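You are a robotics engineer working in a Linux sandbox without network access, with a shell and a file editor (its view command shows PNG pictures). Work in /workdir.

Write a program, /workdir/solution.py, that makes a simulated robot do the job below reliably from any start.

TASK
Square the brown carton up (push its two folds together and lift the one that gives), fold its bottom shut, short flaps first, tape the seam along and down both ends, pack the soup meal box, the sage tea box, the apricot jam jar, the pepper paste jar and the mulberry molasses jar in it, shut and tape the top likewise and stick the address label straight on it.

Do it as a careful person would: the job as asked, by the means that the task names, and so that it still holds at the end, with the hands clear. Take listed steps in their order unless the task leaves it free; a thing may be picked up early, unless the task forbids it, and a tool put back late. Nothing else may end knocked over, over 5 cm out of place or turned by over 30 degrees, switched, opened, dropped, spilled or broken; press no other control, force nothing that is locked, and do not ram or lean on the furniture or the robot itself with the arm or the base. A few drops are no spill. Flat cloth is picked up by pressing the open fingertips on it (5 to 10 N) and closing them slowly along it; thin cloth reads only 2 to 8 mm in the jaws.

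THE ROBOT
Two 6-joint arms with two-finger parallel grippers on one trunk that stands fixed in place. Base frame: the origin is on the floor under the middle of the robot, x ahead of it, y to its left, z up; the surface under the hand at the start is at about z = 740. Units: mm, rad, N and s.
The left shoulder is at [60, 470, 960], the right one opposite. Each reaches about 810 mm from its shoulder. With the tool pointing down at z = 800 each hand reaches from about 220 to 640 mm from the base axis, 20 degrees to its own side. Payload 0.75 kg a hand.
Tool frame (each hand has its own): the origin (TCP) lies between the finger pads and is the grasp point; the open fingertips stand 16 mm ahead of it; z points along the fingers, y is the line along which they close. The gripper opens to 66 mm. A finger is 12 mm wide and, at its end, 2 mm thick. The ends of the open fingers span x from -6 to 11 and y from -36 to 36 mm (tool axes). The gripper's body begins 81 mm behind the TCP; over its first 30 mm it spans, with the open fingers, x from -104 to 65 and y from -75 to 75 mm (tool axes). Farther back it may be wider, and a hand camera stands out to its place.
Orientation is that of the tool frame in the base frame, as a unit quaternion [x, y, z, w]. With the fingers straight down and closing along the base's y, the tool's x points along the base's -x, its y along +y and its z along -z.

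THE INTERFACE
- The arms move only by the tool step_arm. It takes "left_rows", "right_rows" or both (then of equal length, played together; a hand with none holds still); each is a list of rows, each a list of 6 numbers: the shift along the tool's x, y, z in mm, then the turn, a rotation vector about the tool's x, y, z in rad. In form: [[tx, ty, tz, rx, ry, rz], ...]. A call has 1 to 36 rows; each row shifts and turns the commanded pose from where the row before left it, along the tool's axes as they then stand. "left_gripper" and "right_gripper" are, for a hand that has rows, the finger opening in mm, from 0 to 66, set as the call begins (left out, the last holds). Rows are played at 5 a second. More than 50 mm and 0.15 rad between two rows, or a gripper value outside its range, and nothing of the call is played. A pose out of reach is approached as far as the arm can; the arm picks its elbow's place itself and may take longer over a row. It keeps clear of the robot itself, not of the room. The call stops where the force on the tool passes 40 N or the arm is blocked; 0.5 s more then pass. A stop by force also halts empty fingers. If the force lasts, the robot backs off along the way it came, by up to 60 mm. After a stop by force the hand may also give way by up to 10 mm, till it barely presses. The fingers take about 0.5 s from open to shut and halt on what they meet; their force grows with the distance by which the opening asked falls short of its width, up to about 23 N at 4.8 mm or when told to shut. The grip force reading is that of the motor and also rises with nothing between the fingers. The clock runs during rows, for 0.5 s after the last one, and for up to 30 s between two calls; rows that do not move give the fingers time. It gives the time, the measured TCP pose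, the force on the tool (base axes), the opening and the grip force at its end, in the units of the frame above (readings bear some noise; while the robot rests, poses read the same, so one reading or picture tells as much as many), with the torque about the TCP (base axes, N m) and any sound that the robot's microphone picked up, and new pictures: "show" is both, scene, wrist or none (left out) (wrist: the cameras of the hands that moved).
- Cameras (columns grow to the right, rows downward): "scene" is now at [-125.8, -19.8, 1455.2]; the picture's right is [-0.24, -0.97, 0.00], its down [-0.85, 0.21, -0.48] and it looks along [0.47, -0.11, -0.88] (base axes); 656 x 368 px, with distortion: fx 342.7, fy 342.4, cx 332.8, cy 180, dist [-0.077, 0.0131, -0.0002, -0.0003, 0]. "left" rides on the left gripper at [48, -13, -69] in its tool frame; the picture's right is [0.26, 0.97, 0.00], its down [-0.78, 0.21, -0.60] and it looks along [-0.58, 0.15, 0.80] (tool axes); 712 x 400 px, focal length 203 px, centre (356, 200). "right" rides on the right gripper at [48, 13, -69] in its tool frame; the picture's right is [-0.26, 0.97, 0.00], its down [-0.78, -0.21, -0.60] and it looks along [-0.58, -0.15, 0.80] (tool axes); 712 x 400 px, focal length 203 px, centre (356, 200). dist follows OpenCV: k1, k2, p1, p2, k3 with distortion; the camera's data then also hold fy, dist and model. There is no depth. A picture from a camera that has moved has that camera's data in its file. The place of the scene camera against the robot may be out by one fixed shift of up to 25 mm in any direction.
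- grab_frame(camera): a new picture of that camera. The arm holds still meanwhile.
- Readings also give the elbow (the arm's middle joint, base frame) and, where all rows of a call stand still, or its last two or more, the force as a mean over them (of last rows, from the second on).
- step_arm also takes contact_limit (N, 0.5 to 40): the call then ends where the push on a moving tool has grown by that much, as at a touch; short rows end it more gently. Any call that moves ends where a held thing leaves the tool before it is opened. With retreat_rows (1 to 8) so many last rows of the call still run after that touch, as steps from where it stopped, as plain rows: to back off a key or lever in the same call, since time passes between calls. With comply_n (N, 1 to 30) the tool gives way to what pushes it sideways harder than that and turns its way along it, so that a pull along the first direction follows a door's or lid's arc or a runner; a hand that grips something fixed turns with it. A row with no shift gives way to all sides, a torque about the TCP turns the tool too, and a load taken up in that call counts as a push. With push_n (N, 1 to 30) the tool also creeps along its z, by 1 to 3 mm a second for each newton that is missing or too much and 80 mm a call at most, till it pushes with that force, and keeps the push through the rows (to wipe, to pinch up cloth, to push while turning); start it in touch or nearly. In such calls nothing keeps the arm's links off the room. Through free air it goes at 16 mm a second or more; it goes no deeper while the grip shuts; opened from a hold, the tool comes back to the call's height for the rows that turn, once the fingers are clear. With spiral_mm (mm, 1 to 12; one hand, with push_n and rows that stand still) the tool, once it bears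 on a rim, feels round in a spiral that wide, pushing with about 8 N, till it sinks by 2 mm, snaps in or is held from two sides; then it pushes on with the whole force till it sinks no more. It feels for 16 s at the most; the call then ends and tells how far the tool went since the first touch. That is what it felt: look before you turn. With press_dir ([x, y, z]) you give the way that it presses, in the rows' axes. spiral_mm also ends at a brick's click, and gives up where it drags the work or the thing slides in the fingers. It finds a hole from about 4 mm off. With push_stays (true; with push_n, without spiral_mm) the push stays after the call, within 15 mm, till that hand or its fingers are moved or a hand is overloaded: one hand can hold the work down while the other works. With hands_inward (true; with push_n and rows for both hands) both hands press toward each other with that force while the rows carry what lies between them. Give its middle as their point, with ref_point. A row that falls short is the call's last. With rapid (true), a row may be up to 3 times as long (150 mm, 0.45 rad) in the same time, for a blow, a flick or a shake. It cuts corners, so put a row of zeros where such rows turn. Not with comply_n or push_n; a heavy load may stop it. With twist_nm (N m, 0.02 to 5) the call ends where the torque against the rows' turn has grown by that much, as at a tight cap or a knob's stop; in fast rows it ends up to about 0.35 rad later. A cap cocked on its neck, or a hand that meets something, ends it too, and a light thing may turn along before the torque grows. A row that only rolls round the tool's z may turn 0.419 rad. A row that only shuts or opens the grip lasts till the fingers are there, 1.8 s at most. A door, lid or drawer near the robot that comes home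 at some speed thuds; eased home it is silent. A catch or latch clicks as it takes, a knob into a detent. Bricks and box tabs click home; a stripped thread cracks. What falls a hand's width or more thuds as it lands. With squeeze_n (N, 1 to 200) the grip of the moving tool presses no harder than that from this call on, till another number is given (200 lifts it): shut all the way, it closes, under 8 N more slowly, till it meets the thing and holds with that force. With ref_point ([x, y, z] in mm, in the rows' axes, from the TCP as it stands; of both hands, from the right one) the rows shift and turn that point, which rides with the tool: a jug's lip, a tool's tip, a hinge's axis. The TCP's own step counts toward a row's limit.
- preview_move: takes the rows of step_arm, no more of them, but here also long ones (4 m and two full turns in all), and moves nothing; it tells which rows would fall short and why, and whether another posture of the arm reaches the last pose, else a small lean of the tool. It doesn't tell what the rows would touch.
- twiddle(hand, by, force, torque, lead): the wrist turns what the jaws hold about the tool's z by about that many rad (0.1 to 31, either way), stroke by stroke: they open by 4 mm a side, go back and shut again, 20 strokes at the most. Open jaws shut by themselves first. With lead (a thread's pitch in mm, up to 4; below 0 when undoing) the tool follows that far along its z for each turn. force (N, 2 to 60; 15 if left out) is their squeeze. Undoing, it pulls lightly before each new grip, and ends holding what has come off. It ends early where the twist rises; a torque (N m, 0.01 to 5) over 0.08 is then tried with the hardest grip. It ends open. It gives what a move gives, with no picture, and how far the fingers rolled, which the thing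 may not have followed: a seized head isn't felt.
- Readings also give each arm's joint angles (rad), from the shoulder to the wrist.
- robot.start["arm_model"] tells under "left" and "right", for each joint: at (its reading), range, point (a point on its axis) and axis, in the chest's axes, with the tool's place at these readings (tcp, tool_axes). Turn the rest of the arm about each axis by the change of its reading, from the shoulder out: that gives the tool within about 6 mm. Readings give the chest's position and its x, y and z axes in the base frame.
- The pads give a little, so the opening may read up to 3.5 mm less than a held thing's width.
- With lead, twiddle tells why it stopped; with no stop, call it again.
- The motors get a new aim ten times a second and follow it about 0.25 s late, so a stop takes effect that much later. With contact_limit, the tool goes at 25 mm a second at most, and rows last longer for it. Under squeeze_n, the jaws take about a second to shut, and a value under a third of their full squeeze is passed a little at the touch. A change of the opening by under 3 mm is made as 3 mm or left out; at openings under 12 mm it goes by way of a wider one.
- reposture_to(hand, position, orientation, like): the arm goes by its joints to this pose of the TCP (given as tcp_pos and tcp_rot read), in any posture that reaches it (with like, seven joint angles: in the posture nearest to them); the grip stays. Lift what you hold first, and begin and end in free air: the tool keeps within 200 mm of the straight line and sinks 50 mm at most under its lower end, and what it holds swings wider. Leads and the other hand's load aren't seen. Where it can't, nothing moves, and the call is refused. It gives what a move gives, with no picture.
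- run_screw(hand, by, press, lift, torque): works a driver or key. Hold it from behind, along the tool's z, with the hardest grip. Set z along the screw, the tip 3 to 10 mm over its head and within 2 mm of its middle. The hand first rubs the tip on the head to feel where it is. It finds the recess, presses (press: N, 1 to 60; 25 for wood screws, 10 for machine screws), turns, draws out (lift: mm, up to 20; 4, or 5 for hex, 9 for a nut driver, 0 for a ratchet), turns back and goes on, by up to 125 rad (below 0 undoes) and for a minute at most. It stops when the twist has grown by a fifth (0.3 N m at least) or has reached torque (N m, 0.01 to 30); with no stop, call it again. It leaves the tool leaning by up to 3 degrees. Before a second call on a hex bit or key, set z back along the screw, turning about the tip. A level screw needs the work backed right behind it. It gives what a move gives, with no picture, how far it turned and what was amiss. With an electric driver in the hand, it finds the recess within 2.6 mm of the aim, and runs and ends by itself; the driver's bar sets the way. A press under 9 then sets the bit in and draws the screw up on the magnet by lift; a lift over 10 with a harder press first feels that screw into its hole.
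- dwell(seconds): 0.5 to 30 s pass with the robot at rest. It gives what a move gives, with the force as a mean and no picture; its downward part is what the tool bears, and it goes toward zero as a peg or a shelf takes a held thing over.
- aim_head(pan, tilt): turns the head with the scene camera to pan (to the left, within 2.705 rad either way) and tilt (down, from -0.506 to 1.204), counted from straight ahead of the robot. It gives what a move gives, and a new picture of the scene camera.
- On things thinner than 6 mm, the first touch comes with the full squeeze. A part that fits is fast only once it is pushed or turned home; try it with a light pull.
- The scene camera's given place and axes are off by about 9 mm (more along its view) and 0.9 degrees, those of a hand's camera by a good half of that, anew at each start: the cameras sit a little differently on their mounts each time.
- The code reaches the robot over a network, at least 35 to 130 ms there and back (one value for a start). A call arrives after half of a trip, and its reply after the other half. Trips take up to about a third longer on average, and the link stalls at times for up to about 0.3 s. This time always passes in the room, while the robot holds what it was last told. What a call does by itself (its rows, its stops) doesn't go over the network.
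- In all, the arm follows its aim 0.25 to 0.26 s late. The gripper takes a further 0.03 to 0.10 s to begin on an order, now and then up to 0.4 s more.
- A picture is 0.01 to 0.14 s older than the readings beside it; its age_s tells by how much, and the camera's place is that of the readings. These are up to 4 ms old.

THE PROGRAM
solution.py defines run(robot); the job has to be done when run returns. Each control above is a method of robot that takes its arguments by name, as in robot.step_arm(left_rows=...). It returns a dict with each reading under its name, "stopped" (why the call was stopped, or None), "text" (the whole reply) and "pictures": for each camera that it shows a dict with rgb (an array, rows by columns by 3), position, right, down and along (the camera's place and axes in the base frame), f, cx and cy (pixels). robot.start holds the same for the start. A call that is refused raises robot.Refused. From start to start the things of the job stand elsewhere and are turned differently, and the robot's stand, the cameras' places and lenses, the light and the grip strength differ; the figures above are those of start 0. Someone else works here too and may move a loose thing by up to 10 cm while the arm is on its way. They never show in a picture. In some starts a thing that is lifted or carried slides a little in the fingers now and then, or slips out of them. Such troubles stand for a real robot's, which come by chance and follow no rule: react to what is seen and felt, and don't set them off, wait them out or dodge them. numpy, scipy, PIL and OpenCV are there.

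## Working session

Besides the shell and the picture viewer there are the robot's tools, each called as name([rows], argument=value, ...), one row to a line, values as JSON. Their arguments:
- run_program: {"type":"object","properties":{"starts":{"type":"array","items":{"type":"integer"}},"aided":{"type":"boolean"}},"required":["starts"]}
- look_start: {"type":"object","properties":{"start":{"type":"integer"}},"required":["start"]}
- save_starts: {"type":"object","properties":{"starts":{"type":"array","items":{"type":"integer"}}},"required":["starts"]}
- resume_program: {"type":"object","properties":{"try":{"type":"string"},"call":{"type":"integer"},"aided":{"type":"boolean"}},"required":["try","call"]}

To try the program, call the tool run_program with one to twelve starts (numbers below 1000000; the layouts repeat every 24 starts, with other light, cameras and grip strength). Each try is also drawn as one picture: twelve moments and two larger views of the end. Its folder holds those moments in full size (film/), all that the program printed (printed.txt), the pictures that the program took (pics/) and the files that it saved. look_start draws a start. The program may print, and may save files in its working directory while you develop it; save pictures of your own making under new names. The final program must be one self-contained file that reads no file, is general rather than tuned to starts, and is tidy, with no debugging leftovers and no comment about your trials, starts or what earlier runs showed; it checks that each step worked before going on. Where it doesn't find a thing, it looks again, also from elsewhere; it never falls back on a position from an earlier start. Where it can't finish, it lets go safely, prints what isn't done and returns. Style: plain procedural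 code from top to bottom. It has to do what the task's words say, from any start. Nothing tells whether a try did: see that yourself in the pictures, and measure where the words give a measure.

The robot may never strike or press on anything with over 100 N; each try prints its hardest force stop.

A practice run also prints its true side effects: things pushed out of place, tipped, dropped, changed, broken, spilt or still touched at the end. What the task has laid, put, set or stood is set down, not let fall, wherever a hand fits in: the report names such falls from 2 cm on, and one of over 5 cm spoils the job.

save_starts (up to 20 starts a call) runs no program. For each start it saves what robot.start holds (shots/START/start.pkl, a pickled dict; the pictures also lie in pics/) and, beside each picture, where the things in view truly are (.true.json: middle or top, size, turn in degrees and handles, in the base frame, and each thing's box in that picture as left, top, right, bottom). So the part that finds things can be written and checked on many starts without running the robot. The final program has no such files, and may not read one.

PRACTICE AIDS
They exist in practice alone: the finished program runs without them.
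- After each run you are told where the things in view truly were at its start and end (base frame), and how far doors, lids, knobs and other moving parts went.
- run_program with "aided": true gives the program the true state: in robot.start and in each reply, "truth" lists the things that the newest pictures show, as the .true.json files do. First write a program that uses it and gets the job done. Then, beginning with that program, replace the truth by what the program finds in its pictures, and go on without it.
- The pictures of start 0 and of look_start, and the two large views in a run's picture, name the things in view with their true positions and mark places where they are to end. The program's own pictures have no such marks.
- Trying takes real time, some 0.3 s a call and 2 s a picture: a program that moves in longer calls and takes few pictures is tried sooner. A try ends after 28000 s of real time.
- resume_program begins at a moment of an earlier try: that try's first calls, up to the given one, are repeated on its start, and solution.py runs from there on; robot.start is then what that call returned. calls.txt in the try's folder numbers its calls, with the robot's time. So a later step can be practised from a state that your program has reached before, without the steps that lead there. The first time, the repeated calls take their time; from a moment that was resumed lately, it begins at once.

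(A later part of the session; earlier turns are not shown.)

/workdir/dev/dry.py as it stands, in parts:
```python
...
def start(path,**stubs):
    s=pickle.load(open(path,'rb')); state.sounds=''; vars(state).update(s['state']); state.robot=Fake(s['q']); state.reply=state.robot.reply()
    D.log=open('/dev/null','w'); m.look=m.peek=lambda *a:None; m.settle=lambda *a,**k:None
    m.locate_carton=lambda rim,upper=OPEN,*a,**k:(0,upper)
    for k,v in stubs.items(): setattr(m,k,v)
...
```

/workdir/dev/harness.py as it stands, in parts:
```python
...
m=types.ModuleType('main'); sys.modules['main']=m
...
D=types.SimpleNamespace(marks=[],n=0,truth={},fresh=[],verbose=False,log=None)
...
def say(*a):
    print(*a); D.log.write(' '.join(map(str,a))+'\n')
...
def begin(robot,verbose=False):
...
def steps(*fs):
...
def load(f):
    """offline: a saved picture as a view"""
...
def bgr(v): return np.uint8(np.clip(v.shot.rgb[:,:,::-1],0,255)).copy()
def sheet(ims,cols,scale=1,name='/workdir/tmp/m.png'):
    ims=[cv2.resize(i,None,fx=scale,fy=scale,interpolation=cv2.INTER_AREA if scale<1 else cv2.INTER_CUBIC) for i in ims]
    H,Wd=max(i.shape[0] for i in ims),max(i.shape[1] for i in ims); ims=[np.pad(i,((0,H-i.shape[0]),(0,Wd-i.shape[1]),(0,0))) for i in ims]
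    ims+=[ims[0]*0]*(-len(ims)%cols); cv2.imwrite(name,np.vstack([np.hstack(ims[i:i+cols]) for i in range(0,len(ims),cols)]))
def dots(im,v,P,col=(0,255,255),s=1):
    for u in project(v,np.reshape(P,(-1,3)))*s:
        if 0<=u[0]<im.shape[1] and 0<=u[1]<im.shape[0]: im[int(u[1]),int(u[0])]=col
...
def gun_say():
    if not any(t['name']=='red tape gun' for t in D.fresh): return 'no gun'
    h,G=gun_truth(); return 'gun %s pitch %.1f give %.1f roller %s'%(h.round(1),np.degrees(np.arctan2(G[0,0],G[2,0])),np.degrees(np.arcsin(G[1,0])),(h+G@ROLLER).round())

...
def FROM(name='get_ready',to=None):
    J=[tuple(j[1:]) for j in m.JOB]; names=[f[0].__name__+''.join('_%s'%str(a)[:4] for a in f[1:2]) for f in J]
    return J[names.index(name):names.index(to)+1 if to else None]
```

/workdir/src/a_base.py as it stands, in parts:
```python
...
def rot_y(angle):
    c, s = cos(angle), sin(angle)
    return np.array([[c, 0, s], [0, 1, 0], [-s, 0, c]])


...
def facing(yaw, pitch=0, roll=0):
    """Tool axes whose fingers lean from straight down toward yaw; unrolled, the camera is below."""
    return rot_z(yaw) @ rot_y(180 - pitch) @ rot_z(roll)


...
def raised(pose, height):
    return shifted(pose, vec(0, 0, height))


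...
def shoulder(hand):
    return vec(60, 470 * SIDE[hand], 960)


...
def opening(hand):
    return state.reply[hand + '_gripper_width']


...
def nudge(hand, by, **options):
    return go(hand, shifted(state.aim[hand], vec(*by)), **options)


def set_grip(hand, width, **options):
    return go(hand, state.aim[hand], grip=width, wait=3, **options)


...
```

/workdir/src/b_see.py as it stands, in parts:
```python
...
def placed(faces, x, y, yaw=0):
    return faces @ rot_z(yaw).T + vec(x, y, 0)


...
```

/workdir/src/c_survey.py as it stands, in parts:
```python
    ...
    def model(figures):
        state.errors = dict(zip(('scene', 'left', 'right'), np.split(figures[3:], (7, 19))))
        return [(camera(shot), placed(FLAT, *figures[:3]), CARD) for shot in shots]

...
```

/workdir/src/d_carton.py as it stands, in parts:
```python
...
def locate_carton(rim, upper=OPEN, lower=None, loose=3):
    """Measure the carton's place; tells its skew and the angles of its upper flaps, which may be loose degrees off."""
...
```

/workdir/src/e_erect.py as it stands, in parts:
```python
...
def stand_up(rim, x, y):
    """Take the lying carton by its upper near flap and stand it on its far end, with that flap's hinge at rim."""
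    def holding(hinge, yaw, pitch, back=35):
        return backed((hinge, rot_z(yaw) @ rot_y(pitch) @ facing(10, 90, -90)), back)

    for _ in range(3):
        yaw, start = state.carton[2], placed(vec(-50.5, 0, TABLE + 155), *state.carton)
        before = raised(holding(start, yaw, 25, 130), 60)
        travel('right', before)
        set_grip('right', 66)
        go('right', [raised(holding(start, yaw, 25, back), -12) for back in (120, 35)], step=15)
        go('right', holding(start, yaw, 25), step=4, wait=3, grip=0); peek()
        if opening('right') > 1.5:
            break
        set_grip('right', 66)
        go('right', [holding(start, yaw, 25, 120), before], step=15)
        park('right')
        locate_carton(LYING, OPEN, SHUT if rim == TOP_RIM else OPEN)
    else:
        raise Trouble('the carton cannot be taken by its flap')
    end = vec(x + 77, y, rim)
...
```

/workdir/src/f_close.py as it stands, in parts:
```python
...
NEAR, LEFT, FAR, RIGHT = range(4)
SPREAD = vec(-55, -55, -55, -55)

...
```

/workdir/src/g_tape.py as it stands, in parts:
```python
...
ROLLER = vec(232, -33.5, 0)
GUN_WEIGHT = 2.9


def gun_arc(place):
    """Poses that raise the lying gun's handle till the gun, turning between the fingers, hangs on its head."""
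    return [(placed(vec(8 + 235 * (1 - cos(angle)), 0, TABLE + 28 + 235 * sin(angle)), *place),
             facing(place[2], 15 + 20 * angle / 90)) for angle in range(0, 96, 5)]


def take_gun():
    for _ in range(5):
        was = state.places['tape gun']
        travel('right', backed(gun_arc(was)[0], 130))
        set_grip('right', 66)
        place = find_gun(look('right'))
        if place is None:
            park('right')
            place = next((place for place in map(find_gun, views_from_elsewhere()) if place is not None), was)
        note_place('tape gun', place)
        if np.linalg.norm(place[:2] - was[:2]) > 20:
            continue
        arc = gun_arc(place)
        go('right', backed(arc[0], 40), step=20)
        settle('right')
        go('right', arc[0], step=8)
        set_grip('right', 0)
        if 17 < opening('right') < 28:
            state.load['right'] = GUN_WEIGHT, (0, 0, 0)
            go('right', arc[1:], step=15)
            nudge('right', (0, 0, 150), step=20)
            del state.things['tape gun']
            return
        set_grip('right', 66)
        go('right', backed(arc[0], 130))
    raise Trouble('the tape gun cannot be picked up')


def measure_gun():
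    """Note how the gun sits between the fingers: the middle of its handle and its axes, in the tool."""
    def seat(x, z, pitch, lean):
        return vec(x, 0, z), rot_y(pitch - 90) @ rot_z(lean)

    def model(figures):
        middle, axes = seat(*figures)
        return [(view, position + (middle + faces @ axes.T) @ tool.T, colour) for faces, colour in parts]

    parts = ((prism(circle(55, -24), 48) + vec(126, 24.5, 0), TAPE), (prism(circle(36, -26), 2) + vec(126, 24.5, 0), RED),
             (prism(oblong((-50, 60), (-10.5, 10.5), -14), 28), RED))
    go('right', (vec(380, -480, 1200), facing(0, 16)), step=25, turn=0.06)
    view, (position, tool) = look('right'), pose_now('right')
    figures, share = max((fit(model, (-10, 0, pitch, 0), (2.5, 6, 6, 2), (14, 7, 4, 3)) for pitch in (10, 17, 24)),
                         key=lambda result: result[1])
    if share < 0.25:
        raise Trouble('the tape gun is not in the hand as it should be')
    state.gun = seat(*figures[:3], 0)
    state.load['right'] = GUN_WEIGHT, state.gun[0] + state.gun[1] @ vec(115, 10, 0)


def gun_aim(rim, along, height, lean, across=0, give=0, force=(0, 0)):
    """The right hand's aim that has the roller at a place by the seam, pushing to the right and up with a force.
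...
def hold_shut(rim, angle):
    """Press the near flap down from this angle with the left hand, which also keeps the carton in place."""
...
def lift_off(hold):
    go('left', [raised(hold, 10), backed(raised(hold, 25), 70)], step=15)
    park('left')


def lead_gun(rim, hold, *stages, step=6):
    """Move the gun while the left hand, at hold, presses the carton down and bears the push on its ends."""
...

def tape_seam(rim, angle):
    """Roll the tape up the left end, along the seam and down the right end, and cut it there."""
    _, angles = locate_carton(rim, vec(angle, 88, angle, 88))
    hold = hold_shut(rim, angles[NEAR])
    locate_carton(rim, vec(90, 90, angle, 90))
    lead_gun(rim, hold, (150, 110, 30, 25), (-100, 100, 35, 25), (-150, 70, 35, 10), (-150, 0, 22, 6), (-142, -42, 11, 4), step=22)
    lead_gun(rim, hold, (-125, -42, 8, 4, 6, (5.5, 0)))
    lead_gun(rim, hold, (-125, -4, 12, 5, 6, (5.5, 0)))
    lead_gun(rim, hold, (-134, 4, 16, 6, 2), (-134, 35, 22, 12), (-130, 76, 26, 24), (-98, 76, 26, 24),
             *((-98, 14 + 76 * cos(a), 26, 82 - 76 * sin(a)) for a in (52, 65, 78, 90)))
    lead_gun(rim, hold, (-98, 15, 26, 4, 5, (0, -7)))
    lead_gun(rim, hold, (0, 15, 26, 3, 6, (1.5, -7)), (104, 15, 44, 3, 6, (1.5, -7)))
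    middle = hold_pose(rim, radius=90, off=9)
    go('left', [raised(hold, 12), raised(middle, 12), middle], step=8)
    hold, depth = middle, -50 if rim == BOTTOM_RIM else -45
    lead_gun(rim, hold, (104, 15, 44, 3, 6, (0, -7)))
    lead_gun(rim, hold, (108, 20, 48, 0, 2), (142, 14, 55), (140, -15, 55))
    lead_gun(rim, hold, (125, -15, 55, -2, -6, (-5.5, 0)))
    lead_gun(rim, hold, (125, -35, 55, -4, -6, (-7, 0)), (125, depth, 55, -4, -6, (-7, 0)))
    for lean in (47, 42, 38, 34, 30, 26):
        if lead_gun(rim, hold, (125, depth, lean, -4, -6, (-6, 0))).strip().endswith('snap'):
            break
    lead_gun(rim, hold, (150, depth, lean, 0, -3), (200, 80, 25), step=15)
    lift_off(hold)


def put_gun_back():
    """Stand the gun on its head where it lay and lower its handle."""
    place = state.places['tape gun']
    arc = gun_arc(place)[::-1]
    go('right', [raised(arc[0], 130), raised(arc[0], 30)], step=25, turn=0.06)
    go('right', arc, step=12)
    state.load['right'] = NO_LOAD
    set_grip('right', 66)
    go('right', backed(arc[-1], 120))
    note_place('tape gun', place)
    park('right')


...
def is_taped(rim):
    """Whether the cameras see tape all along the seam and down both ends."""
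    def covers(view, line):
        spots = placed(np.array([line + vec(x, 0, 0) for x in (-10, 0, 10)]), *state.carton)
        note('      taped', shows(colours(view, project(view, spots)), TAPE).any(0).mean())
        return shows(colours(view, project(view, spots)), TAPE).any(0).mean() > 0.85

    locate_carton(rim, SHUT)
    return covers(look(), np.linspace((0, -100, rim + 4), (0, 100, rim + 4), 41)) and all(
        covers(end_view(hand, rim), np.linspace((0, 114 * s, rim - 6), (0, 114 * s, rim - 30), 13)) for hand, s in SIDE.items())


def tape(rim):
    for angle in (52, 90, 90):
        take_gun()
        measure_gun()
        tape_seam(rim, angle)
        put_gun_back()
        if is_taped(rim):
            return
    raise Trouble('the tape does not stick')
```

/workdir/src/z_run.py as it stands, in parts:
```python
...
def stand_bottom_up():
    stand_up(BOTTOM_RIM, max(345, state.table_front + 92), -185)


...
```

```bash
cd /workdir && sed -n '/^def fit/,$p' src/b_see.py; sed -n '/^def shows/,/^def plan/p' src/b_see.py; grep -n "^TAPE\|^RED\|^CARD\|^GREEN\|^GOLD\|^CREAM\|^WHITE\|^SAGE" src/b_see.py; cat > tmp/mg.py <<'E'
import sys; sys.path.insert(0,'/workdir/dev')
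from harness import *
D.log=open('/dev/null','w')
ims=[]
for d in sorted(glob.glob('/workdir/runs/1[0-9][0-9]*')):
    if not os.path.exists(d+'/log.txt') or int(d[14:17])<int(sys.argv[1]): continue
    for n in re.findall(r'#(\d+) measure_gun.look',open(d+'/log.txt').read()):
        f=d+'/im/%03dr.png'%int(n)
        if not os.path.exists(f): continue
        v=load(f); state.load={'right':0}
        m.go=lambda *a,**k:None
        res=[]; _fit=fit
        def spy(model,*a,**k):
            r=_fit(model,*a,**k); res.append((r,model)); return r
        m.fit=spy
        try: measure_gun()
        except Trouble: pass
        (fg,sh),model=max(res,key=lambda r:r[0][1])
        print(d[14:],n,[(r[0][0].round(1).tolist(),round(r[0][1],2)) for r in res],gun_say())
        im=bgr(v)
        for _,faces,_ in model(fg): dots(im,v,faces)
        ims.append(im)
sheet(ims[-6:],3,0.75)
E
python3 tmp/mg.py 100
```

```text
def fit(model, guess, spread, reaches):
    """Adjust a model's figures till its outlines lie on the pictures' edges.

    model(figures) gives a list of (view, faces, colour); spread tells how far each figure may be from
    its guess. The result is the figures and the share of the outlines in sight that lies on an edge.
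    """
    figures, spread = vec(*guess), vec(*spread)
    for reach in reaches:
        edges = [find_edges(*part, reach) for part in model(figures)]

        def misses(trial):
            return np.concatenate([((project(view, edge.blends @ faces.reshape(-1, 3)) - edge.pixels) * edge.outward).sum(1)
                                   for (view, faces, _), edge in zip(model(trial), edges)])

        for _ in range(2):
            miss = misses(figures)
            slopes = np.array([misses(figures + 1e-3 * step) - miss for step in np.diag(spread)]) * 1e3
            weighted = slopes / (1 + (4 * miss / reach) ** 2) / max(1, 0.2 * reach) ** 2
            figures = figures - spread * np.linalg.solve(weighted @ slopes.T + np.eye(len(spread)),
                                                         weighted @ miss + (figures - guess) / spread)
    return figures, (np.abs(misses(figures)) < 0.6 * reach).sum() / max(12, sum(edge.in_sight for edge in edges))
def shows(rgb, colour):
    total = rgb.sum(-1)
    tint = np.stack([(rgb[..., 0] - rgb[..., 1]) / (total + 20), (rgb[..., 2] - rgb[..., 1]) / (total + 20), total], -1)
    return ((tint >= colour.low) & (tint <= colour.high)).all(-1)


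def plan(view, height, middle=(450, -130), reach=(300, 680)):
91:CARD = paint((0.015, 0.10), (-0.175, -0.06), (130, 700), (1, -0.83, 0))
92:GOLD = paint((0, 0.10), (-0.4, -0.18), contrast=(1, 0, -1.1))
93:RED = paint((0.21, 1), contrast=(1, -0.83, 0))
94:TAPE = paint((0.09, 0.2), (-0.4, -0.12), contrast=(1, -0.83, 0))
95:CREAM = paint((-0.03, 0.025), (-0.125, -0.055), (280, 9999), (1, -0.83, 0))
96:SAGE = paint((-0.12, -0.02), (-0.4, -0.125), contrast=(0, 0.76, -1))
97:WHITE = paint((-0.045, 0.02), (-0.075, 0.05), (470, 9999))
100:GREEN = paint((-0.1, -0.045), (-0.125, -0.05), (200, 700))
100_start0 295 [([-12.5, 2.9, 17.2, 0.4], np.float64(0.38)), ([-11.8, 3.2, 16.9, 0.5], np.float64(0.39)), ([-13.2, 1.3, 18.5, 0.1], np.float64(0.31))] gun [-13.    0.1   1.4] pitch 16.9 give 0.4 roller [ 55. -32. 224.]
108_start0 563 [([-12.6, 3.6, 16.8, 0.8], np.float64(0.44)), ([-10.7, 4.0, 16.0, 1.0], np.float64(0.45)), ([-12.1, 3.0, 21.8, 0.7], np.float64(0.28))] gun [-13.6   0.9   1.3] pitch 17.1 give -0.3 roller [ 54. -34. 223.]
113_start0 566 [([-9.1, 0.8, 13.3, -0.3], np.float64(0.42)), ([-8.8, 2.0, 13.2, -0.1], np.float64(0.44)), ([-6.8, 0.4, 17.8, -0.2], np.float64(0.23))] gun [-10.6   0.4   1.7] pitch 13.7 give -0.6 roller [ 44. -36. 227.]
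123_start0 574 [([-9.9, 2.8, 15.7, -0.0], np.float64(0.43)), ([-9.8, 3.8, 15.7, 0.2], np.float64(0.44)), ([-10.0, 0.5, 16.8, -0.4], np.float64(0.29))] gun [-11.5  -0.3   3.2] pitch 16.4 give 0.5 roller [ 54. -32. 226.]
130_start1 216 [([-8.1, 3.2, 7.7, 0.0], np.float64(0.46)), ([-8.2, 2.0, 8.2, -0.1], np.float64(0.45)), ([-5.6, 2.8, 13.2, 0.1], np.float64(0.22))] gun [-11.    2.4   2.2] pitch 7.0 give -0.4 roller [ 17. -33. 232.]
130_start3 227 [([-13.5, 3.1, 18.9, 0.3], np.float64(0.5)), ([-13.8, 3.4, 19.0, 0.3], np.float64(0.51)), ([-15.8, 3.8, 20.6, 0.2], np.float64(0.5))] gun [-17.3  -6.3   3.9] pitch 18.9 give -0.1 roller [ 58. -40. 223.]
130_start3 486 [([-13.3, 3.9, 18.9, 0.7], np.float64(0.58)), ([-11.0, -0.1, 18.0, 0.2], np.float64(0.49)), ([-17.2, 3.3, 21.6, 0.2], np.float64(0.58))] gun [-17.8  -6.7   3.2] pitch 19.9 give 0.4 roller [ 61. -38. 222.]
130_start4 207 [([-4.1, -0.1, 4.9, 1.1], np.float64(0.3)), ([-4.4, 1.1, 4.9, 1.2], np.float64(0.28)), ([-3.2, 3.8, 7.9, 1.6], np.float64(0.22))] gun [-4.7  1.7 -3.3] pitch -3.0 give -0.4 roller [-17. -33. 228.]
130_start4 253 [([-3.5, -3.8, 5.3, 0.4], np.float64(0.29)), ([-4.4, 2.0, 4.3, 1.1], np.float64(0.31)), ([-3.0, 2.4, 7.3, 1.2], np.float64(0.27))] gun [-5.2  2.2 -3.1] pitch -3.8 give -1.0 roller [-21. -35. 228.]
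132_start4 204 [([-3.7, 1.2, 4.4, 1.1], np.float64(0.24)), ([-3.2, -3.2, 6.0, 0.5], np.float64(0.22)), ([-3.9, 3.2, 7.9, 1.2], np.float64(0.25))] gun [-4.5  1.9 -3.4] pitch -3.0 give -0.7 roller [-17. -35. 228.]
```

```bash
cd /workdir && python3 - <<'E'
import pickle
for f in ('runs/123_start0/im/574r.pkl','runs/130_start1/im/216r.pkl','runs/130_start3/im/227r.pkl','runs/130_start4/im/207r.pkl'):
    r=pickle.load(open(f,'rb'))['read']; print(f,r['right_finger_force'],r['right_gripper_width'])
E
grep -n "squeeze" src/*.py
```

```text
runs/123_start0/im/574r.pkl 23.3 22.0
runs/130_start1/im/216r.pkl 33.5 21.7
runs/130_start3/im/227r.pkl 22.8 21.8
runs/130_start4/im/207r.pkl 32.7 21.6
```

View /workdir/tmp/m.png

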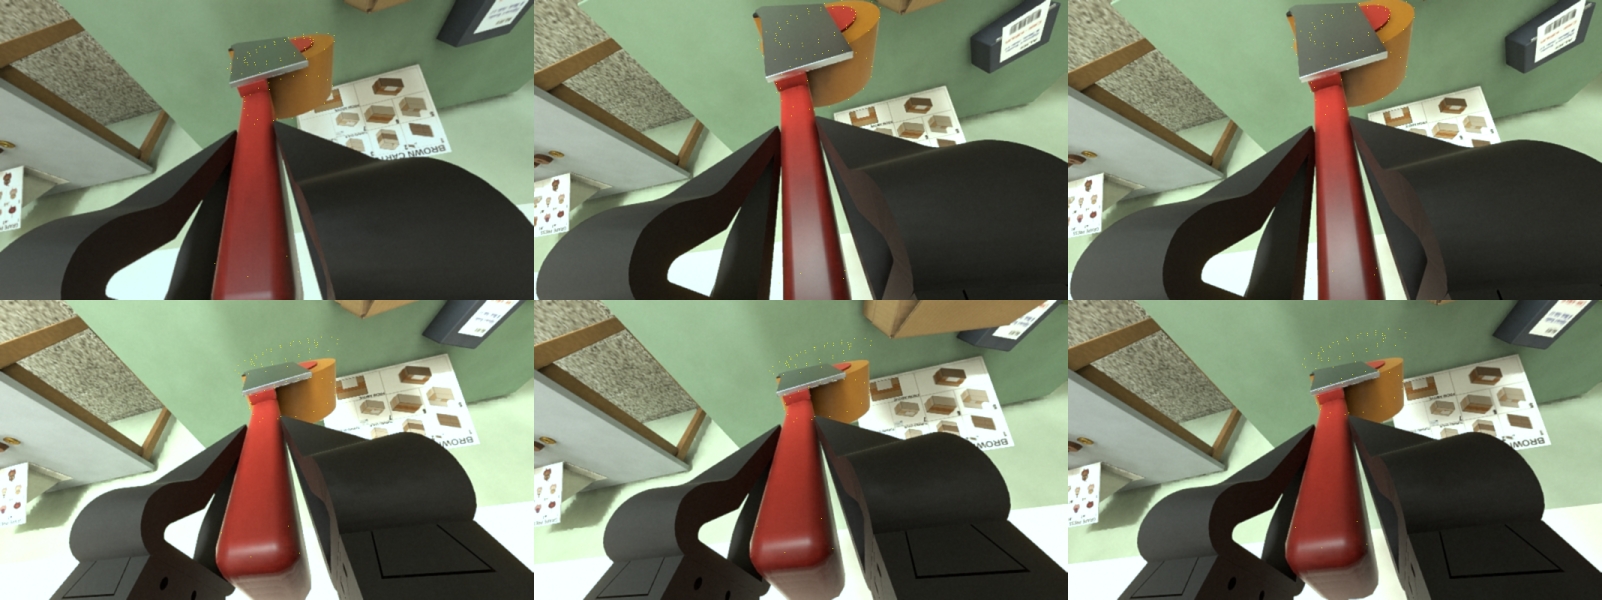

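```bash
cd /workdir && python3 - <<'E'
p='src/g_tape.py'; s=open(p).read()
s=s.replace("facing(place[2], 15 + 20 * angle / 90))","facing(place[2], 15 + 16 * angle / 95))")
s=s.replace("""        set_grip('right', 0)
        if 17 < opening('right') < 28:
            state.load['right'] = GUN_WEIGHT, (0, 0, 0)
            go('right', arc[1:], step=15)
            nudge('right', (0, 0, 150), step=20)
            del state.things['tape gun']
            return
        set_grip('right', 66)
""","""        go('right', arc[0], wait=8, grip=0, squeeze_n=10)
        if 17 < opening('right') < 28:
            state.load['right'] = GUN_WEIGHT, (0, 0, 0)
            go('right', arc[1:], step=15)
            set_grip('right', 0, squeeze_n=200)
            go('right', [raised(arc[-1], 35), over_gun(place)], step=20)
            del state.things['tape gun']
            return
        set_grip('right', 66, squeeze_n=200)
""")
s=s.replace('''def take_gun():''','''def over_gun(place):
    return placed(vec(140, 0, TABLE + 380), *place), facing(place[2], 21)


def take_gun():''')
s=s.replace("go('right', (vec(380, -480, 1200), facing(0, 16)), step=25, turn=0.06)","go('right', (vec(380, -480, 1200), facing(0, 21)), step=25, turn=0.06)")
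s=s.replace("for pitch in (10, 17, 24)),","for pitch in (14, 20, 26)),")
s=s.replace("go('right', [raised(arc[0], 130), raised(arc[0], 30)], step=25, turn=0.06)","go('right', [over_gun(place), raised(arc[0], 35)], step=25, turn=0.06)")
open(p,'w').write(s)
p='src/z_run.py'; s=open(p).read()
s=s.replace("max(345, state.table_front + 92), -185)","max(345, state.table_front + 92), -198)")
open(p,'w').write(s)
E
python3 - <<'E'
import sys; sys.path.insert(0,'/workdir/dev')
from dry import *
start('/workdir/runs/130_start1/st/0225.pkl')
S=[(-100, 100, 35, 25), (-150, 70, 35, 10), (-150, 0, 22, 6), (-142, -42, 11, 4),(-125, -42, 8, 4, 6),(-125, -4, 12, 5, 6),(-134, 4, 16, 6, 2), (-134, 35, 22, 12), (-130, 76, 26, 24), (-98, 76, 26, 24)]
m.pressing=lambda h,p,*a:p
for pitch in (18,22):
  state.gun=(vec(-14,0,3),rot_y(pitch-90))
  for c in ((354,-176,-1),(385,-180,0),(410,-180,0),(410,-180,-5),(410,-200,0)):
    state.carton=vec(*c); out=[]
    for s in S:
        p,R=m.gun_aim(BOTTOM_RIM,*s); w=p-HAND*R[:,2]-shoulder('right'); out.append(round(np.linalg.norm(w)))
    print(pitch,c,out)
for g in ((430,-606,10),(430,-456,10),(330,-606,10),(530,-456,10),(480,-606,30)):
    print(g,[round(np.linalg.norm(p-HAND*R[:,2]-shoulder('right'))) for p,R in (gun_arc(g)[0],gun_arc(g)[-1],raised(gun_arc(g)[-1],35),over_gun(g))])
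E
```

```text
18 (354, -176, -1) [518, 508, 530, 560, 581, 583, 562, 548, 559, 544]
18 (385, -180, 0) [532, 520, 541, 569, 589, 592, 572, 559, 571, 557]
18 (410, -180, 0) [545, 533, 553, 580, 600, 603, 583, 571, 584, 570]
18 (410, -180, -5) [542, 533, 558, 588, 609, 610, 589, 574, 585, 569]
18 (410, -200, 0) [539, 525, 542, 567, 587, 590, 572, 561, 575, 562]
22 (354, -176, -1) [509, 500, 523, 553, 573, 576, 555, 540, 551, 536]
22 (385, -180, 0) [523, 512, 533, 561, 581, 584, 564, 550, 562, 548]
22 (410, -180, 0) [536, 525, 544, 572, 592, 594, 575, 562, 574, 560]
22 (410, -180, -5) [533, 525, 550, 581, 601, 603, 582, 566, 576, 561]
22 (410, -200, 0) [529, 516, 533, 559, 578, 582, 563, 552, 565, 552]
(430, -606, 10) [357, 580, 594, 572]
(430, -456, 10) [327, 571, 585, 559]
(330, -606, 10) [269, 490, 507, 499]
(530, -456, 10) [427, 665, 677, 640]
(480, -606, 30) [413, 601, 614, 600]
```

```bash
cd /workdir && python3 - <<'E'
p='src/g_tape.py'; s=open(p).read()
s=s.replace('''    return [(placed(vec(8 + 235 * (1 - cos(angle)), 0, TABLE + 28 + 235 * sin(angle)), *place),
             facing(place[2], 15 + 16 * angle / 95)) for angle in range(0, 96, 5)]
''','''    excess = max(0, np.linalg.norm(place[:2] - shoulder('right')[:2]) - 395)
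    return [(placed(vec(8 + 235 * (1 - cos(angle)) - excess * min(1, angle / 40), 0, TABLE + 28 + 235 * sin(angle)), *place),
             facing(place[2], 15 + 16 * angle / 95)) for angle in range(0, 96, 5)]
''')
s=s.replace('''def over_gun(place):
    return placed(vec(140, 0, TABLE + 380), *place), facing(place[2], 21)


''','')
s=s.replace("go('right', [raised(arc[-1], 35), over_gun(place)], step=20)","go('right', raised(arc[-1], 35), step=20)")
s=s.replace("go('right', [over_gun(place), raised(arc[0], 35)], step=25, turn=0.06)","go('right', [GUN_UP, raised(arc[0], 35)], step=25, turn=0.06)")
s=s.replace("go('right', (vec(380, -480, 1200), facing(0, 21)), step=25, turn=0.06)","go('right', GUN_UP, step=25, turn=0.06)")
s=s.replace("GUN_WEIGHT = 2.9\n","GUN_WEIGHT = 2.9\nGUN_UP = vec(380, -480, 1200), facing(0, 21)\n")
s=s.replace('''    lead_gun(rim, hold, (150, 110, 30, 25), (-100, 100, 35, 25), (-150, 70, 35, 10), (-150, 0, 22, 6), (-142, -42, 11, 4), step=22)
    lead_gun(rim, hold, (-125, -42, 8, 4, 6, (5.5, 0)))
''','''    way_in = (150, 110, 30, 25), (-100, 100, 35, 25), (-150, 70, 35, 10), (-150, 0, 22, 6), (-142, -42, 11, 4)
    lead_gun(rim, hold, *way_in, step=22)
    presses = (-42, 4, 5.5), (-42, 4, 8), (-36, -3, 8), (-36, 11, 8)
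    if not any('rip' in lead_gun(rim, hold, (-138, height, 10, across), (-125, height, 8, across, 6, (push, 0)))
               for height, across, push in presses):
        lead_gun(rim, hold, *way_in[::-1], step=22)
        lift_off(hold)
        return
''')
s=s.replace('''    for angle in (52, 90, 90):
        take_gun()
        measure_gun()
        tape_seam(rim, angle)
        put_gun_back()
        if is_taped(rim):
            return
''','''    for _ in range(3):
        take_gun()
        measure_gun()
        tape_seam(rim)
        put_gun_back()
        if is_taped(rim):
            return
''')
s=s.replace('''def tape_seam(rim, angle):''','''def tape_seam(rim):''')
s=s.replace('''    _, angles = locate_carton(rim, vec(angle, 88, angle, 88))
    hold = hold_shut(rim, angles[NEAR])
    locate_carton(rim, vec(90, 90, angle, 90))
''','''    _, angles = locate_carton(rim, [FOLDED, SHUT])
    hold = hold_shut(rim, angles[NEAR])
    locate_carton(rim, vec(90, 90, angles[FAR], 90))
''')
s=s.replace('''    locate_carton(rim, SHUT)
    return covers(''','''    _, angles = locate_carton(rim, [FOLDED, SHUT])
    return angles.min() > 80 and covers(''')
open(p,'w').write(s)
E
grep -n "locate_carton" src/*.py | cut -c1-140; sed -n '/^def find_edges/,/^def fit/p' src/b_see.py; sed -n '/^def views_from_elsewhere/,/^def find_anywhere/p' src/c_survey.py
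```

```text
src/d_carton.py:44:def locate_carton(rim, upper=OPEN, lower=None, loose=3):
src/e_erect.py:98:    skew, _ = locate_carton(LYING)
src/e_erect.py:120:        locate_carton(LYING, OPEN, SHUT if rim == TOP_RIM else OPEN)
src/e_erect.py:138:    locate_carton(BOTTOM_RIM, SHUT)
src/e_erect.py:164:    locate_carton(LYING, OPEN, SHUT)
src/f_close.py:20:    _, angles = locate_carton(TOP_RIM, loose=10)
src/f_close.py:36:    locate_carton(TOP_RIM, SPREAD, loose=10)
src/f_close.py:98:        _, angles = locate_carton(rim, SPREAD, loose=10)
src/f_close.py:102:    _, angles = locate_carton(rim, angles, loose=6)
src/f_close.py:110:    locate_carton(rim, vec(52, 90, 52, 90))
src/g_tape.py:117:    _, angles = locate_carton(rim, [FOLDED, SHUT])
src/g_tape.py:119:    locate_carton(rim, vec(90, 90, angles[FAR], 90))
src/g_tape.py:180:    _, angles = locate_carton(rim, [FOLDED, SHUT])
src/h_pack.py:29:    locate_carton(TOP_RIM, flaps, loose=10)
src/h_pack.py:67:        locate_carton(TOP_RIM, SPREAD, loose=10)
src/i_label.py:115:    locate_carton(TOP_RIM, SHUT)
src/i_label.py:123:    locate_carton(TOP_RIM, SHUT)
def find_edges(view, faces, colour, reach):
    """Look across an outline for where the thing's colour ends; what the robot hides is left out."""
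    blends, pixels, outward = outline(view, faces)
    if not len(pixels):
        return SimpleNamespace(blends=blends, pixels=pixels, outward=outward, in_sight=0)
    steps = np.arange(-reach - 3, reach + 4)
    grid = pixels[:, None] + outward[:, None] * steps[:, None]
    rgb = np.mean([colours(view, grid + k * outward[:, None, ::-1] * vec(1, -1)) for k in (-1, 0, 1)], 0)
    level, inside, hidden = rgb @ colour.contrast, shows(rgb, colour), shows(rgb, BLACK) & (colour is not PAPER)
    drop = level[:, 2:-4] - level[:, 4:-2]
    within, beyond = inside[:, :-6] | inside[:, 1:-5], ~(inside | hidden)[:, 6:]
    score = drop * within * beyond * (1 - 0.3 * np.abs(steps[3:-3]) / reach)
    rows, best = np.arange(len(pixels)), np.clip(score.argmax(1), 1, 2 * reach - 1)
    before, peak, after = (drop[rows, best + k] for k in (-1, 0, 1))
    offset = best - reach + np.clip(0.5 * (before - after) / np.minimum(before - 2 * peak + after, -1e-3), -1, 1)
    found = score[rows, best] > 4
    return SimpleNamespace(blends=blends[found], pixels=(pixels + outward * (offset[:, None] + EDGE_LOSS))[found],
                           outward=outward[found], in_sight=(found | ~hidden.any(1)).sum())


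def fit(model, guess, spread, reaches):
def views_from_elsewhere():
    """A picture from the head, and then more from other places for as long as they are asked for."""
    yield look()
    for pan, tilt in ((0.1, 0.9), (-0.55, 0.9), (-0.25, 0.93)):
        call('aim_head', pan=pan, tilt=tilt)
        yield look()
    for hand, y in (('left', 250), ('left', 20), ('right', -450)):
        travel(hand, looking(hand, vec(340, y + 60 * SIDE[hand], 1060), vec(460, y, TABLE), vec(1, 0, 0)))
        view = look(hand)
        park(hand)
        yield view


def find_anywhere(name, finder):
```

```bash
cd /workdir && python3 - <<'E'
p='src/g_tape.py'; s=open(p).read()
s=s.replace('''    _, angles = locate_carton(rim, [FOLDED, SHUT])
    hold = hold_shut(rim, angles[NEAR])
    locate_carton(rim, vec(90, 90, angles[FAR], 90))
''','''    _, angles = locate_carton(rim, FOLDED)
    hold = hold_shut(rim, angles[NEAR])
    locate_carton(rim, vec(90, 90, angles[FAR], 90))
''')
s=s.replace('''    _, angles = locate_carton(rim, [FOLDED, SHUT])
    return angles.min() > 80 and covers(''','''    locate_carton(rim, SHUT)
    return covers(''')
open(p,'w').write(s)
p='src/f_close.py'; s=open(p).read()
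s=s.replace("SPREAD = vec(-55, -55, -55, -55)","SPREAD, FOLDED = vec(-55, -55, -55, -55), vec(52, 88, 52, 88)")
s=s.replace("locate_carton(rim, vec(52, 90, 52, 90))","locate_carton(rim, FOLDED)")
open(p,'w').write(s)
E
cat > solution.py <<'E'
import sys; sys.path.insert(0,'/workdir/dev')
from harness import *
def run(robot):
    begin(robot); steps(*FROM()); say(*D.marks)
E
python3 -c "
import sys; sys.path.insert(0,'dev'); import harness"
```

```text
(no output)
```

run_program(starts=[1,2,4,5], aided=true)

```text
start 1: the program ran to its end; ended at 823 s after 381 calls; force stops 0; side effects: none; picture: runs/133_start1/film.png
truly, at the start (base frame, mm): brown carton middle [395.0, -125.0, 742.0], turned -90.0 degrees; soup meal box middle [389.0, 46.0, 754.0], turned 100.0 degrees; brown carton inside top [350.0, -125.0, 818.0], turned -90.0 degrees; sage tea box middle [405.0, 160.0, 753.0], turned -90.0 degrees; apricot jam jar middle [375.0, 254.0, 770.0], turned 74.0 degrees; pepper paste jar middle [564.0, -27.0, 770.0], turned -94.0 degrees; mulberry molasses jar middle [284.0, 251.0, 770.0], turned -175.0 degrees; address label middle [520.0, 85.0, 815.0], turned -90.0 degrees; brown carton left wall middle [395.0, -90.0, 748.0], turned to 2.0 degrees (shut 90.0, open 0.0); brown carton left bottom flap middle [310.0, -90.0, 748.0], turned to 0.0 degrees (shut 90.0, open 0.0); brown carton left top flap middle [480.0, -90.0, 748.0], turned to 0.0 degrees (shut 90.0, open 0.0); brown carton front bottom flap middle [306.0, -125.0, 742.0], turned to 0.0 degrees (shut 90.0, open 0.0); brown carton front top flap middle [484.0, -125.0, 742.0], turned to 0.0 degrees (shut 90.0, open 0.0); brown carton back wall middle [395.0, -275.0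, 751.0], turned to 178.0 degrees (shut 90.0, open 0.0); brown carton back bottom flap middle [306.0, -275.0, 751.0], turned to 0.0 degrees (shut 90.0, open 0.0); brown carton back top flap middle [484.0, -275.0, 751.0], turned to 0.0 degrees (shut 90.0, open 0.0)
truly, at the end (base frame, mm): brown carton middle [277.0, -165.0, 866.0], turned -90.0 degrees; soup meal box middle [588.0, 432.0, 754.0], turned 91.0 degrees; brown carton inside top [354.0, -165.0, 911.0], turned -90.0 degrees; sage tea box middle [486.0, 433.0, 753.0], turned -90.0 degrees; apricot jam jar middle [375.0, 254.0, 770.0], turned 74.0 degrees; pepper paste jar middle [389.0, 435.0, 770.0], turned -124.0 degrees; mulberry molasses jar middle [284.0, 251.0, 770.0], turned -175.0 degrees; address label middle [520.0, 85.0, 815.0], turned -90.0 degrees; brown carton right wall middle [354.0, -278.0, 866.0], turned to 89.4 degrees (shut 90.0, open 0.0); brown carton right bottom flap middle [354.0, -240.0, 913.0], turned to 90.0 degrees (shut 90.0, open 0.0); red tape gun middle [425.0, -505.0, 769.0], turned 8.0 degrees; brown carton right top flap middle [354.0, -278.0, 782.0], turned to 0.0 degrees (shut 90.0, open 0.0); brown carton front bottom flap middle [315.0, -165.0, 917.0], turned to 90.3 degrees (shut 90.0, open 0.0); brown carton back bottom flap middle [393.0, -167.0, 917.0], turned to 90.3 degrees (shut 90.0, open 0.0)
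truly, parts that move: brown carton left wall turns from 90 (shut) to 0 (open) degrees: 2 at the start, 2 to 135.1 on the way, 89.4 at the end; brown carton left bottom flap turns from 90 (shut) to 0 (open) degrees: 0 at the start, 0 to 104.7 on the way, 90 at the end; brown carton left top flap turns from 90 (shut) to 0 (open) degrees: 0 at the start, 0 to 0 on the way, -0 at the end; brown carton front bottom flap turns from 90 (shut) to 0 (open) degrees: 0 at the start, -1.5 to 90.3 on the way, 90.3 at the end; brown carton front top flap turns from 90 (shut) to 0 (open) degrees: 0 at the start, -2.7 to 5 on the way, -0.7 at the end; brown carton back wall turns from 90 (shut) to 0 (open) degrees: 178 at the start, 45 to 178 on the way, 90.6 at the end; brown carton back bottom flap turns from 90 (shut) to 0 (open) degrees: 0 at the start, -16.6 to 90.3 on the way, 90.3 at the end; brown carton back top flap turns from 90 (shut) to 0 (open) degrees: 0 at the start, 0 to 6.3 on the way, 1.5 at the end
#182 fold_short_flaps.both l[309 -97 936] F[-2  2  2] w26 r[ 307 -262  938] F[-2 -2  3] w23 STOP stopped in row 4 (right hand): the held thing left the tool; the comma
FAILED tape Trouble('the tape does not stick') [('tape', 193)]
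get_ready 3 calibrate 49 survey 50 clear_goods 117 square_up 158 stand_bottom_up 170 fold_shut 208 failed 380

start 2: the program ran to its end; ended at 744 s after 348 calls; force stops 0; side effects: none; picture: runs/133_start2/film.png
truly, at the start (base frame, mm): brown carton middle [462.0, -178.0, 742.0], turned -61.0 degrees; soup meal box middle [467.0, 75.0, 754.0], turned 82.0 degrees; brown carton inside top [423.0, -200.0, 818.0], turned -61.0 degrees; sage tea box middle [364.0, 56.0, 753.0], turned 161.0 degrees; apricot jam jar middle [447.0, 167.0, 770.0], turned -81.0 degrees; pepper paste jar middle [564.0, 270.0, 770.0], turned 8.0 degrees; mulberry molasses jar middle [408.0, 289.0, 770.0], turned -156.0 degrees; address label middle [646.0, 110.0, 815.0], turned -62.0 degrees; brown carton left bottom flap middle [371.0, -189.0, 748.0], turned to 0.0 degrees (shut 90.0, open 0.0); brown carton front bottom flap middle [385.0, -221.0, 742.0], turned to 0.0 degrees (shut 90.0, open 0.0); brown carton left wall middle [445.0, -147.0, 748.0], turned to 2.0 degrees (shut 90.0, open 0.0); brown carton left top flap middle [519.0, -106.0, 748.0], turned to 0.0 degrees (shut 90.0, open 0.0); brown carton front top flap middle [540.0, -135.0, 742.0], turned to 0.0 degrees (shut 90.0, open 0.0); brown carton back bottom flap middle [458.0, -352.0, 751.0], turned to 0.0 degrees (shut 90.0, open 0.0); brown carton back wall middle [535.0, -309.0, 751.0], turned to 178.0 degrees (shut 90.0, open 0.0); label feeder middle [669.0, 122.0, 777.0], turned -62.0 degrees
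truly, at the end (base frame, mm): brown carton middle [332.0, -146.0, 866.0], turned -69.0 degrees; soup meal box middle [487.0, 429.0, 754.0], turned 90.0 degrees; sage tea box middle [385.0, 431.0, 753.0], turned -89.0 degrees; apricot jam jar middle [585.0, 431.0, 770.0], turned -35.0 degrees; pepper paste jar middle [564.0, 270.0, 770.0], turned 8.0 degrees; mulberry molasses jar middle [408.0, 289.0, 770.0], turned -156.0 degrees; address label middle [646.0, 110.0, 815.0], turned -62.0 degrees; brown carton right wall middle [444.0, -226.0, 866.0], turned to 87.8 degrees (shut 90.0, open 0.0); brown carton right bottom flap middle [432.0, -190.0, 914.0], turned to 88.3 degrees (shut 90.0, open 0.0); brown carton front bottom flap middle [360.0, -135.0, 940.0], turned to 52.8 degrees (shut 90.0, open 0.0)
truly, parts that move: brown carton left bottom flap turns from 90 (shut) to 0 (open) degrees: 0 at the start, 0 to 108.7 on the way, 88.7 at the end; brown carton front bottom flap turns from 90 (shut) to 0 (open) degrees: 0 at the start, -1.5 to 90.4 on the way, 52.8 at the end; brown carton left wall turns from 90 (shut) to 0 (open) degrees: 2 at the start, 2 to 135 on the way, 87.8 at the end; brown carton left top flap turns from 90 (shut) to 0 (open) degrees: 0 at the start, 0 to 0 on the way, 0 at the end; brown carton front top flap turns from 90 (shut) to 0 (open) degrees: 0 at the start, -3 to 3.9 on the way, 0.5 at the end; brown carton back bottom flap turns from 90 (shut) to 0 (open) degrees: 0 at the start, -16.8 to 90.3 on the way, 37.9 at the end; brown carton back wall turns from 90 (shut) to 0 (open) degrees: 178 at the start, 45 to 178 on the way, 92.2 at the end; brown carton back top flap turns from 90 (shut) to 0 (open) degrees: 0 at the start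, 0 to 5 on the way, 0.7 at the end
FAILED tape Trouble('the tape does not stick') [('tape', 193)]
get_ready 3 calibrate 49 survey 50 clear_goods 93 square_up 153 stand_bottom_up 165 fold_shut 203 failed 347

start 4: the program ran to its end; ended at 641 s after 309 calls; force stops 0; side effects: none; picture: runs/133_start4/film.png
truly, at the start (base frame, mm): brown carton middle [344.0, -171.0, 742.0], turned -62.0 degrees; soup meal box middle [406.0, 44.0, 754.0], turned -85.0 degrees; brown carton inside top [305.0, -193.0, 818.0], turned -62.0 degrees; sage tea box middle [533.0, 246.0, 753.0], turned -175.0 degrees; apricot jam jar middle [290.0, 29.0, 770.0], turned -85.0 degrees; pepper paste jar middle [372.0, 189.0, 770.0], turned -111.0 degrees; mulberry molasses jar middle [348.0, 314.0, 770.0], turned -172.0 degrees; address label middle [520.0, 62.0, 815.0], turned -112.0 degrees; brown carton left wall middle [328.0, -140.0, 748.0], turned to 2.0 degrees (shut 90.0, open 0.0); brown carton left top flap middle [403.0, -100.0, 748.0], turned to 0.0 degrees (shut 90.0, open 0.0); brown carton front top flap middle [423.0, -129.0, 742.0], turned to 0.0 degrees (shut 90.0, open 0.0); brown carton left bottom flap middle [253.0, -181.0, 748.0], turned to 0.0 degrees (shut 90.0, open 0.0); brown carton front bottom flap middle [266.0, -213.0, 742.0], turned to 0.0 degrees (shut 90.0, open 0.0); brown carton back wall middle [415.0, -304.0, 751.0], turned to 178.0 degrees (shut 90.0, open 0.0); brown carton back top flap middle [493.0, -262.0, 751.0], turned to 0.0 degrees (shut 90.0, open 0.0); label feeder middle [544.0, 53.0, 777.0], turned -112.0 degrees
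truly, at the end (base frame, mm): brown carton middle [289.0, -202.0, 866.0], turned -91.0 degrees; soup meal box middle [400.0, 433.0, 754.0], turned -91.0 degrees; sage tea box middle [533.0, 246.0, 753.0], turned -175.0 degrees; apricot jam jar middle [499.0, 432.0, 770.0], turned 6.0 degrees; pepper paste jar middle [580.0, 431.0, 770.0], turned -61.0 degrees; mulberry molasses jar middle [348.0, 314.0, 770.0], turned -172.0 degrees; address label middle [520.0, 62.0, 815.0], turned -112.0 degrees; brown carton right wall middle [363.0, -319.0, 866.0], turned to 87.7 degrees (shut 90.0, open 0.0); brown carton right bottom flap middle [366.0, -281.0, 914.0], turned to 88.7 degrees (shut 90.0, open 0.0); brown carton front bottom flap middle [320.0, -203.0, 940.0], turned to 52.8 degrees (shut 90.0, open 0.0); red tape gun middle [440.0, -498.0, 769.0], turned 10.0 degrees; brown carton right top flap middle [363.0, -319.0, 782.0], turned to -0.0 degrees (shut 90.0, open 0.0); brown carton back bottom flap middle [413.0, -211.0, 941.0], turned to 51.9 degrees (shut 90.0, open 0.0); brown carton back wall middle [443.0, -212.0, 866.0], turned to 92.3 degrees (shut 90.0, open 0.0)
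truly, parts that move: brown carton left wall turns from 90 (shut) to 0 (open) degrees: 2 at the start, 2 to 135.1 on the way, 87.7 at the end; brown carton left top flap turns from 90 (shut) to 0 (open) degrees: 0 at the start, 0 to 0 on the way, -0 at the end; brown carton front top flap turns from 90 (shut) to 0 (open) degrees: 0 at the start, -2.4 to 4 on the way, -1.4 at the end; brown carton left bottom flap turns from 90 (shut) to 0 (open) degrees: 0 at the start, 0 to 109.8 on the way, 88.7 at the end; brown carton front bottom flap turns from 90 (shut) to 0 (open) degrees: 0 at the start, -1.5 to 90.3 on the way, 52.8 at the end; brown carton back wall turns from 90 (shut) to 0 (open) degrees: 178 at the start, 45 to 178 on the way, 92.3 at the end; brown carton back top flap turns from 90 (shut) to 0 (open) degrees: 0 at the start, 0 to 4.7 on the way, 1.6 at the end; brown carton back bottom flap turns from 90 (shut) to 0 (open) degrees: 0 at the start, -15.8 to 90.3 on the way, 51.9 at the end
#170 fold_short_flaps.both l[ 310 -107  937] F[-1  3  0] w27 r[ 315 -274  937] F[-2 -1  2] w26 STOP stopped in row 4 (left hand): the held thing left the tool; the comman
FAILED tape Trouble('the tape does not stick') [('tape', 193)]
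get_ready 3 calibrate 48 survey 49 clear_goods 105 square_up 146 stand_bottom_up 158 fold_shut 197 failed 308

start 5: the program ran to its end; ended at 1591 s after 746 calls; force stops 0; side effects: none; picture: runs/133_start5/film.png
truly, at the start (base frame, mm): brown carton middle [517.0, -196.0, 742.0], turned -84.0 degrees; soup meal box middle [491.0, 46.0, 754.0], turned 113.0 degrees; brown carton inside top [472.0, -200.0, 818.0], turned -84.0 degrees; sage tea box middle [484.0, 156.0, 753.0], turned 14.0 degrees; apricot jam jar middle [357.0, -8.0, 770.0], turned -111.0 degrees; pepper paste jar middle [350.0, 102.0, 770.0], turned -80.0 degrees; mulberry molasses jar middle [326.0, 181.0, 770.0], turned 20.0 degrees; address label middle [595.0, 32.0, 815.0], turned -95.0 degrees; brown carton left bottom flap middle [429.0, -169.0, 748.0], turned to 0.0 degrees (shut 90.0, open 0.0); brown carton front bottom flap middle [428.0, -205.0, 742.0], turned to 0.0 degrees (shut 90.0, open 0.0); brown carton left wall middle [513.0, -161.0, 748.0], turned to 2.0 degrees (shut 90.0, open 0.0); brown carton back bottom flap middle [443.0, -354.0, 751.0], turned to 0.0 degrees (shut 90.0, open 0.0); brown carton left top flap middle [598.0, -152.0, 748.0], turned to 0.0 degrees (shut 90.0, open 0.0); brown carton back wall middle [532.0, -345.0, 751.0], turned to 178.0 degrees (shut 90.0, open 0.0); label feeder middle [621.0, 30.0, 777.0], turned -95.0 degrees; brown carton front top flap middle [605.0, -187.0, 742.0], turned to 0.0 degrees (shut 90.0, open 0.0)
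truly, at the end (base frame, mm): brown carton middle [430.0, -183.0, 792.0], turned -90.0 degrees; address label middle [387.0, -181.0, 845.0], turned -180.0 degrees; brown carton right top flap middle [353.0, -257.0, 839.0], turned to 90.0 degrees (shut 90.0, open 0.0); brown carton right wall middle [353.0, -295.0, 792.0], turned to 89.6 degrees (shut 90.0, open 0.0); red tape gun middle [494.0, -559.0, 769.0], turned 9.0 degrees; brown carton back top flap middle [315.0, -183.0, 843.0], turned to 90.3 degrees (shut 90.0, open 0.0)
truly, parts that move: brown carton left bottom flap turns from 90 (shut) to 0 (open) degrees: 0 at the start, 0 to 109.5 on the way, 89.7 at the end; brown carton front bottom flap turns from 90 (shut) to 0 (open) degrees: 0 at the start, 0 to 90.3 on the way, 90 at the end; brown carton left wall turns from 90 (shut) to 0 (open) degrees: 2 at the start, 2 to 135.1 on the way, 89.6 at the end; brown carton back bottom flap turns from 90 (shut) to 0 (open) degrees: 0 at the start, -15.5 to 90.3 on the way, 90 at the end; brown carton left top flap turns from 90 (shut) to 0 (open) degrees: 0 at the start, -104.1 to 110.1 on the way, 90 at the end; brown carton back wall turns from 90 (shut) to 0 (open) degrees: 178 at the start, 45 to 178 on the way, 90.4 at the end; brown carton front top flap turns from 90 (shut) to 0 (open) degrees: 0 at the start, -102 to 90.3 on the way, 90.3 at the end; brown carton back top flap turns from 90 (shut) to 0 (open) degrees: 0 at the start, -96.9 to 90.3 on the way, 90.3 at the end
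#233 fold_short_flaps.both l[ 308 -113  936] F[-1  1  1] w25 r[ 315 -278  936] F[-1 -1  2] w26 STOP stopped in row 4 (right hand): the held thing left the tool; the comma
#607 fold_short_flaps.both l[315 -99 863] F[-1  2  1] w25 r[ 312 -265  860] F[-1 -1  2] w26 STOP stopped in row 4 (left hand): the held thing left the tool; the comman
get_ready 3 calibrate 48 survey 49 clear_goods 147 square_up 209 stand_bottom_up 221 fold_shut 259 tape 428 turn_over 446 stand_top_up 458 spread_flaps 480 pack 501 pack 522 pack 540 pack 558 pack 577 push_carton 584 fold_shut 633 tape 692 stick_label 743
```

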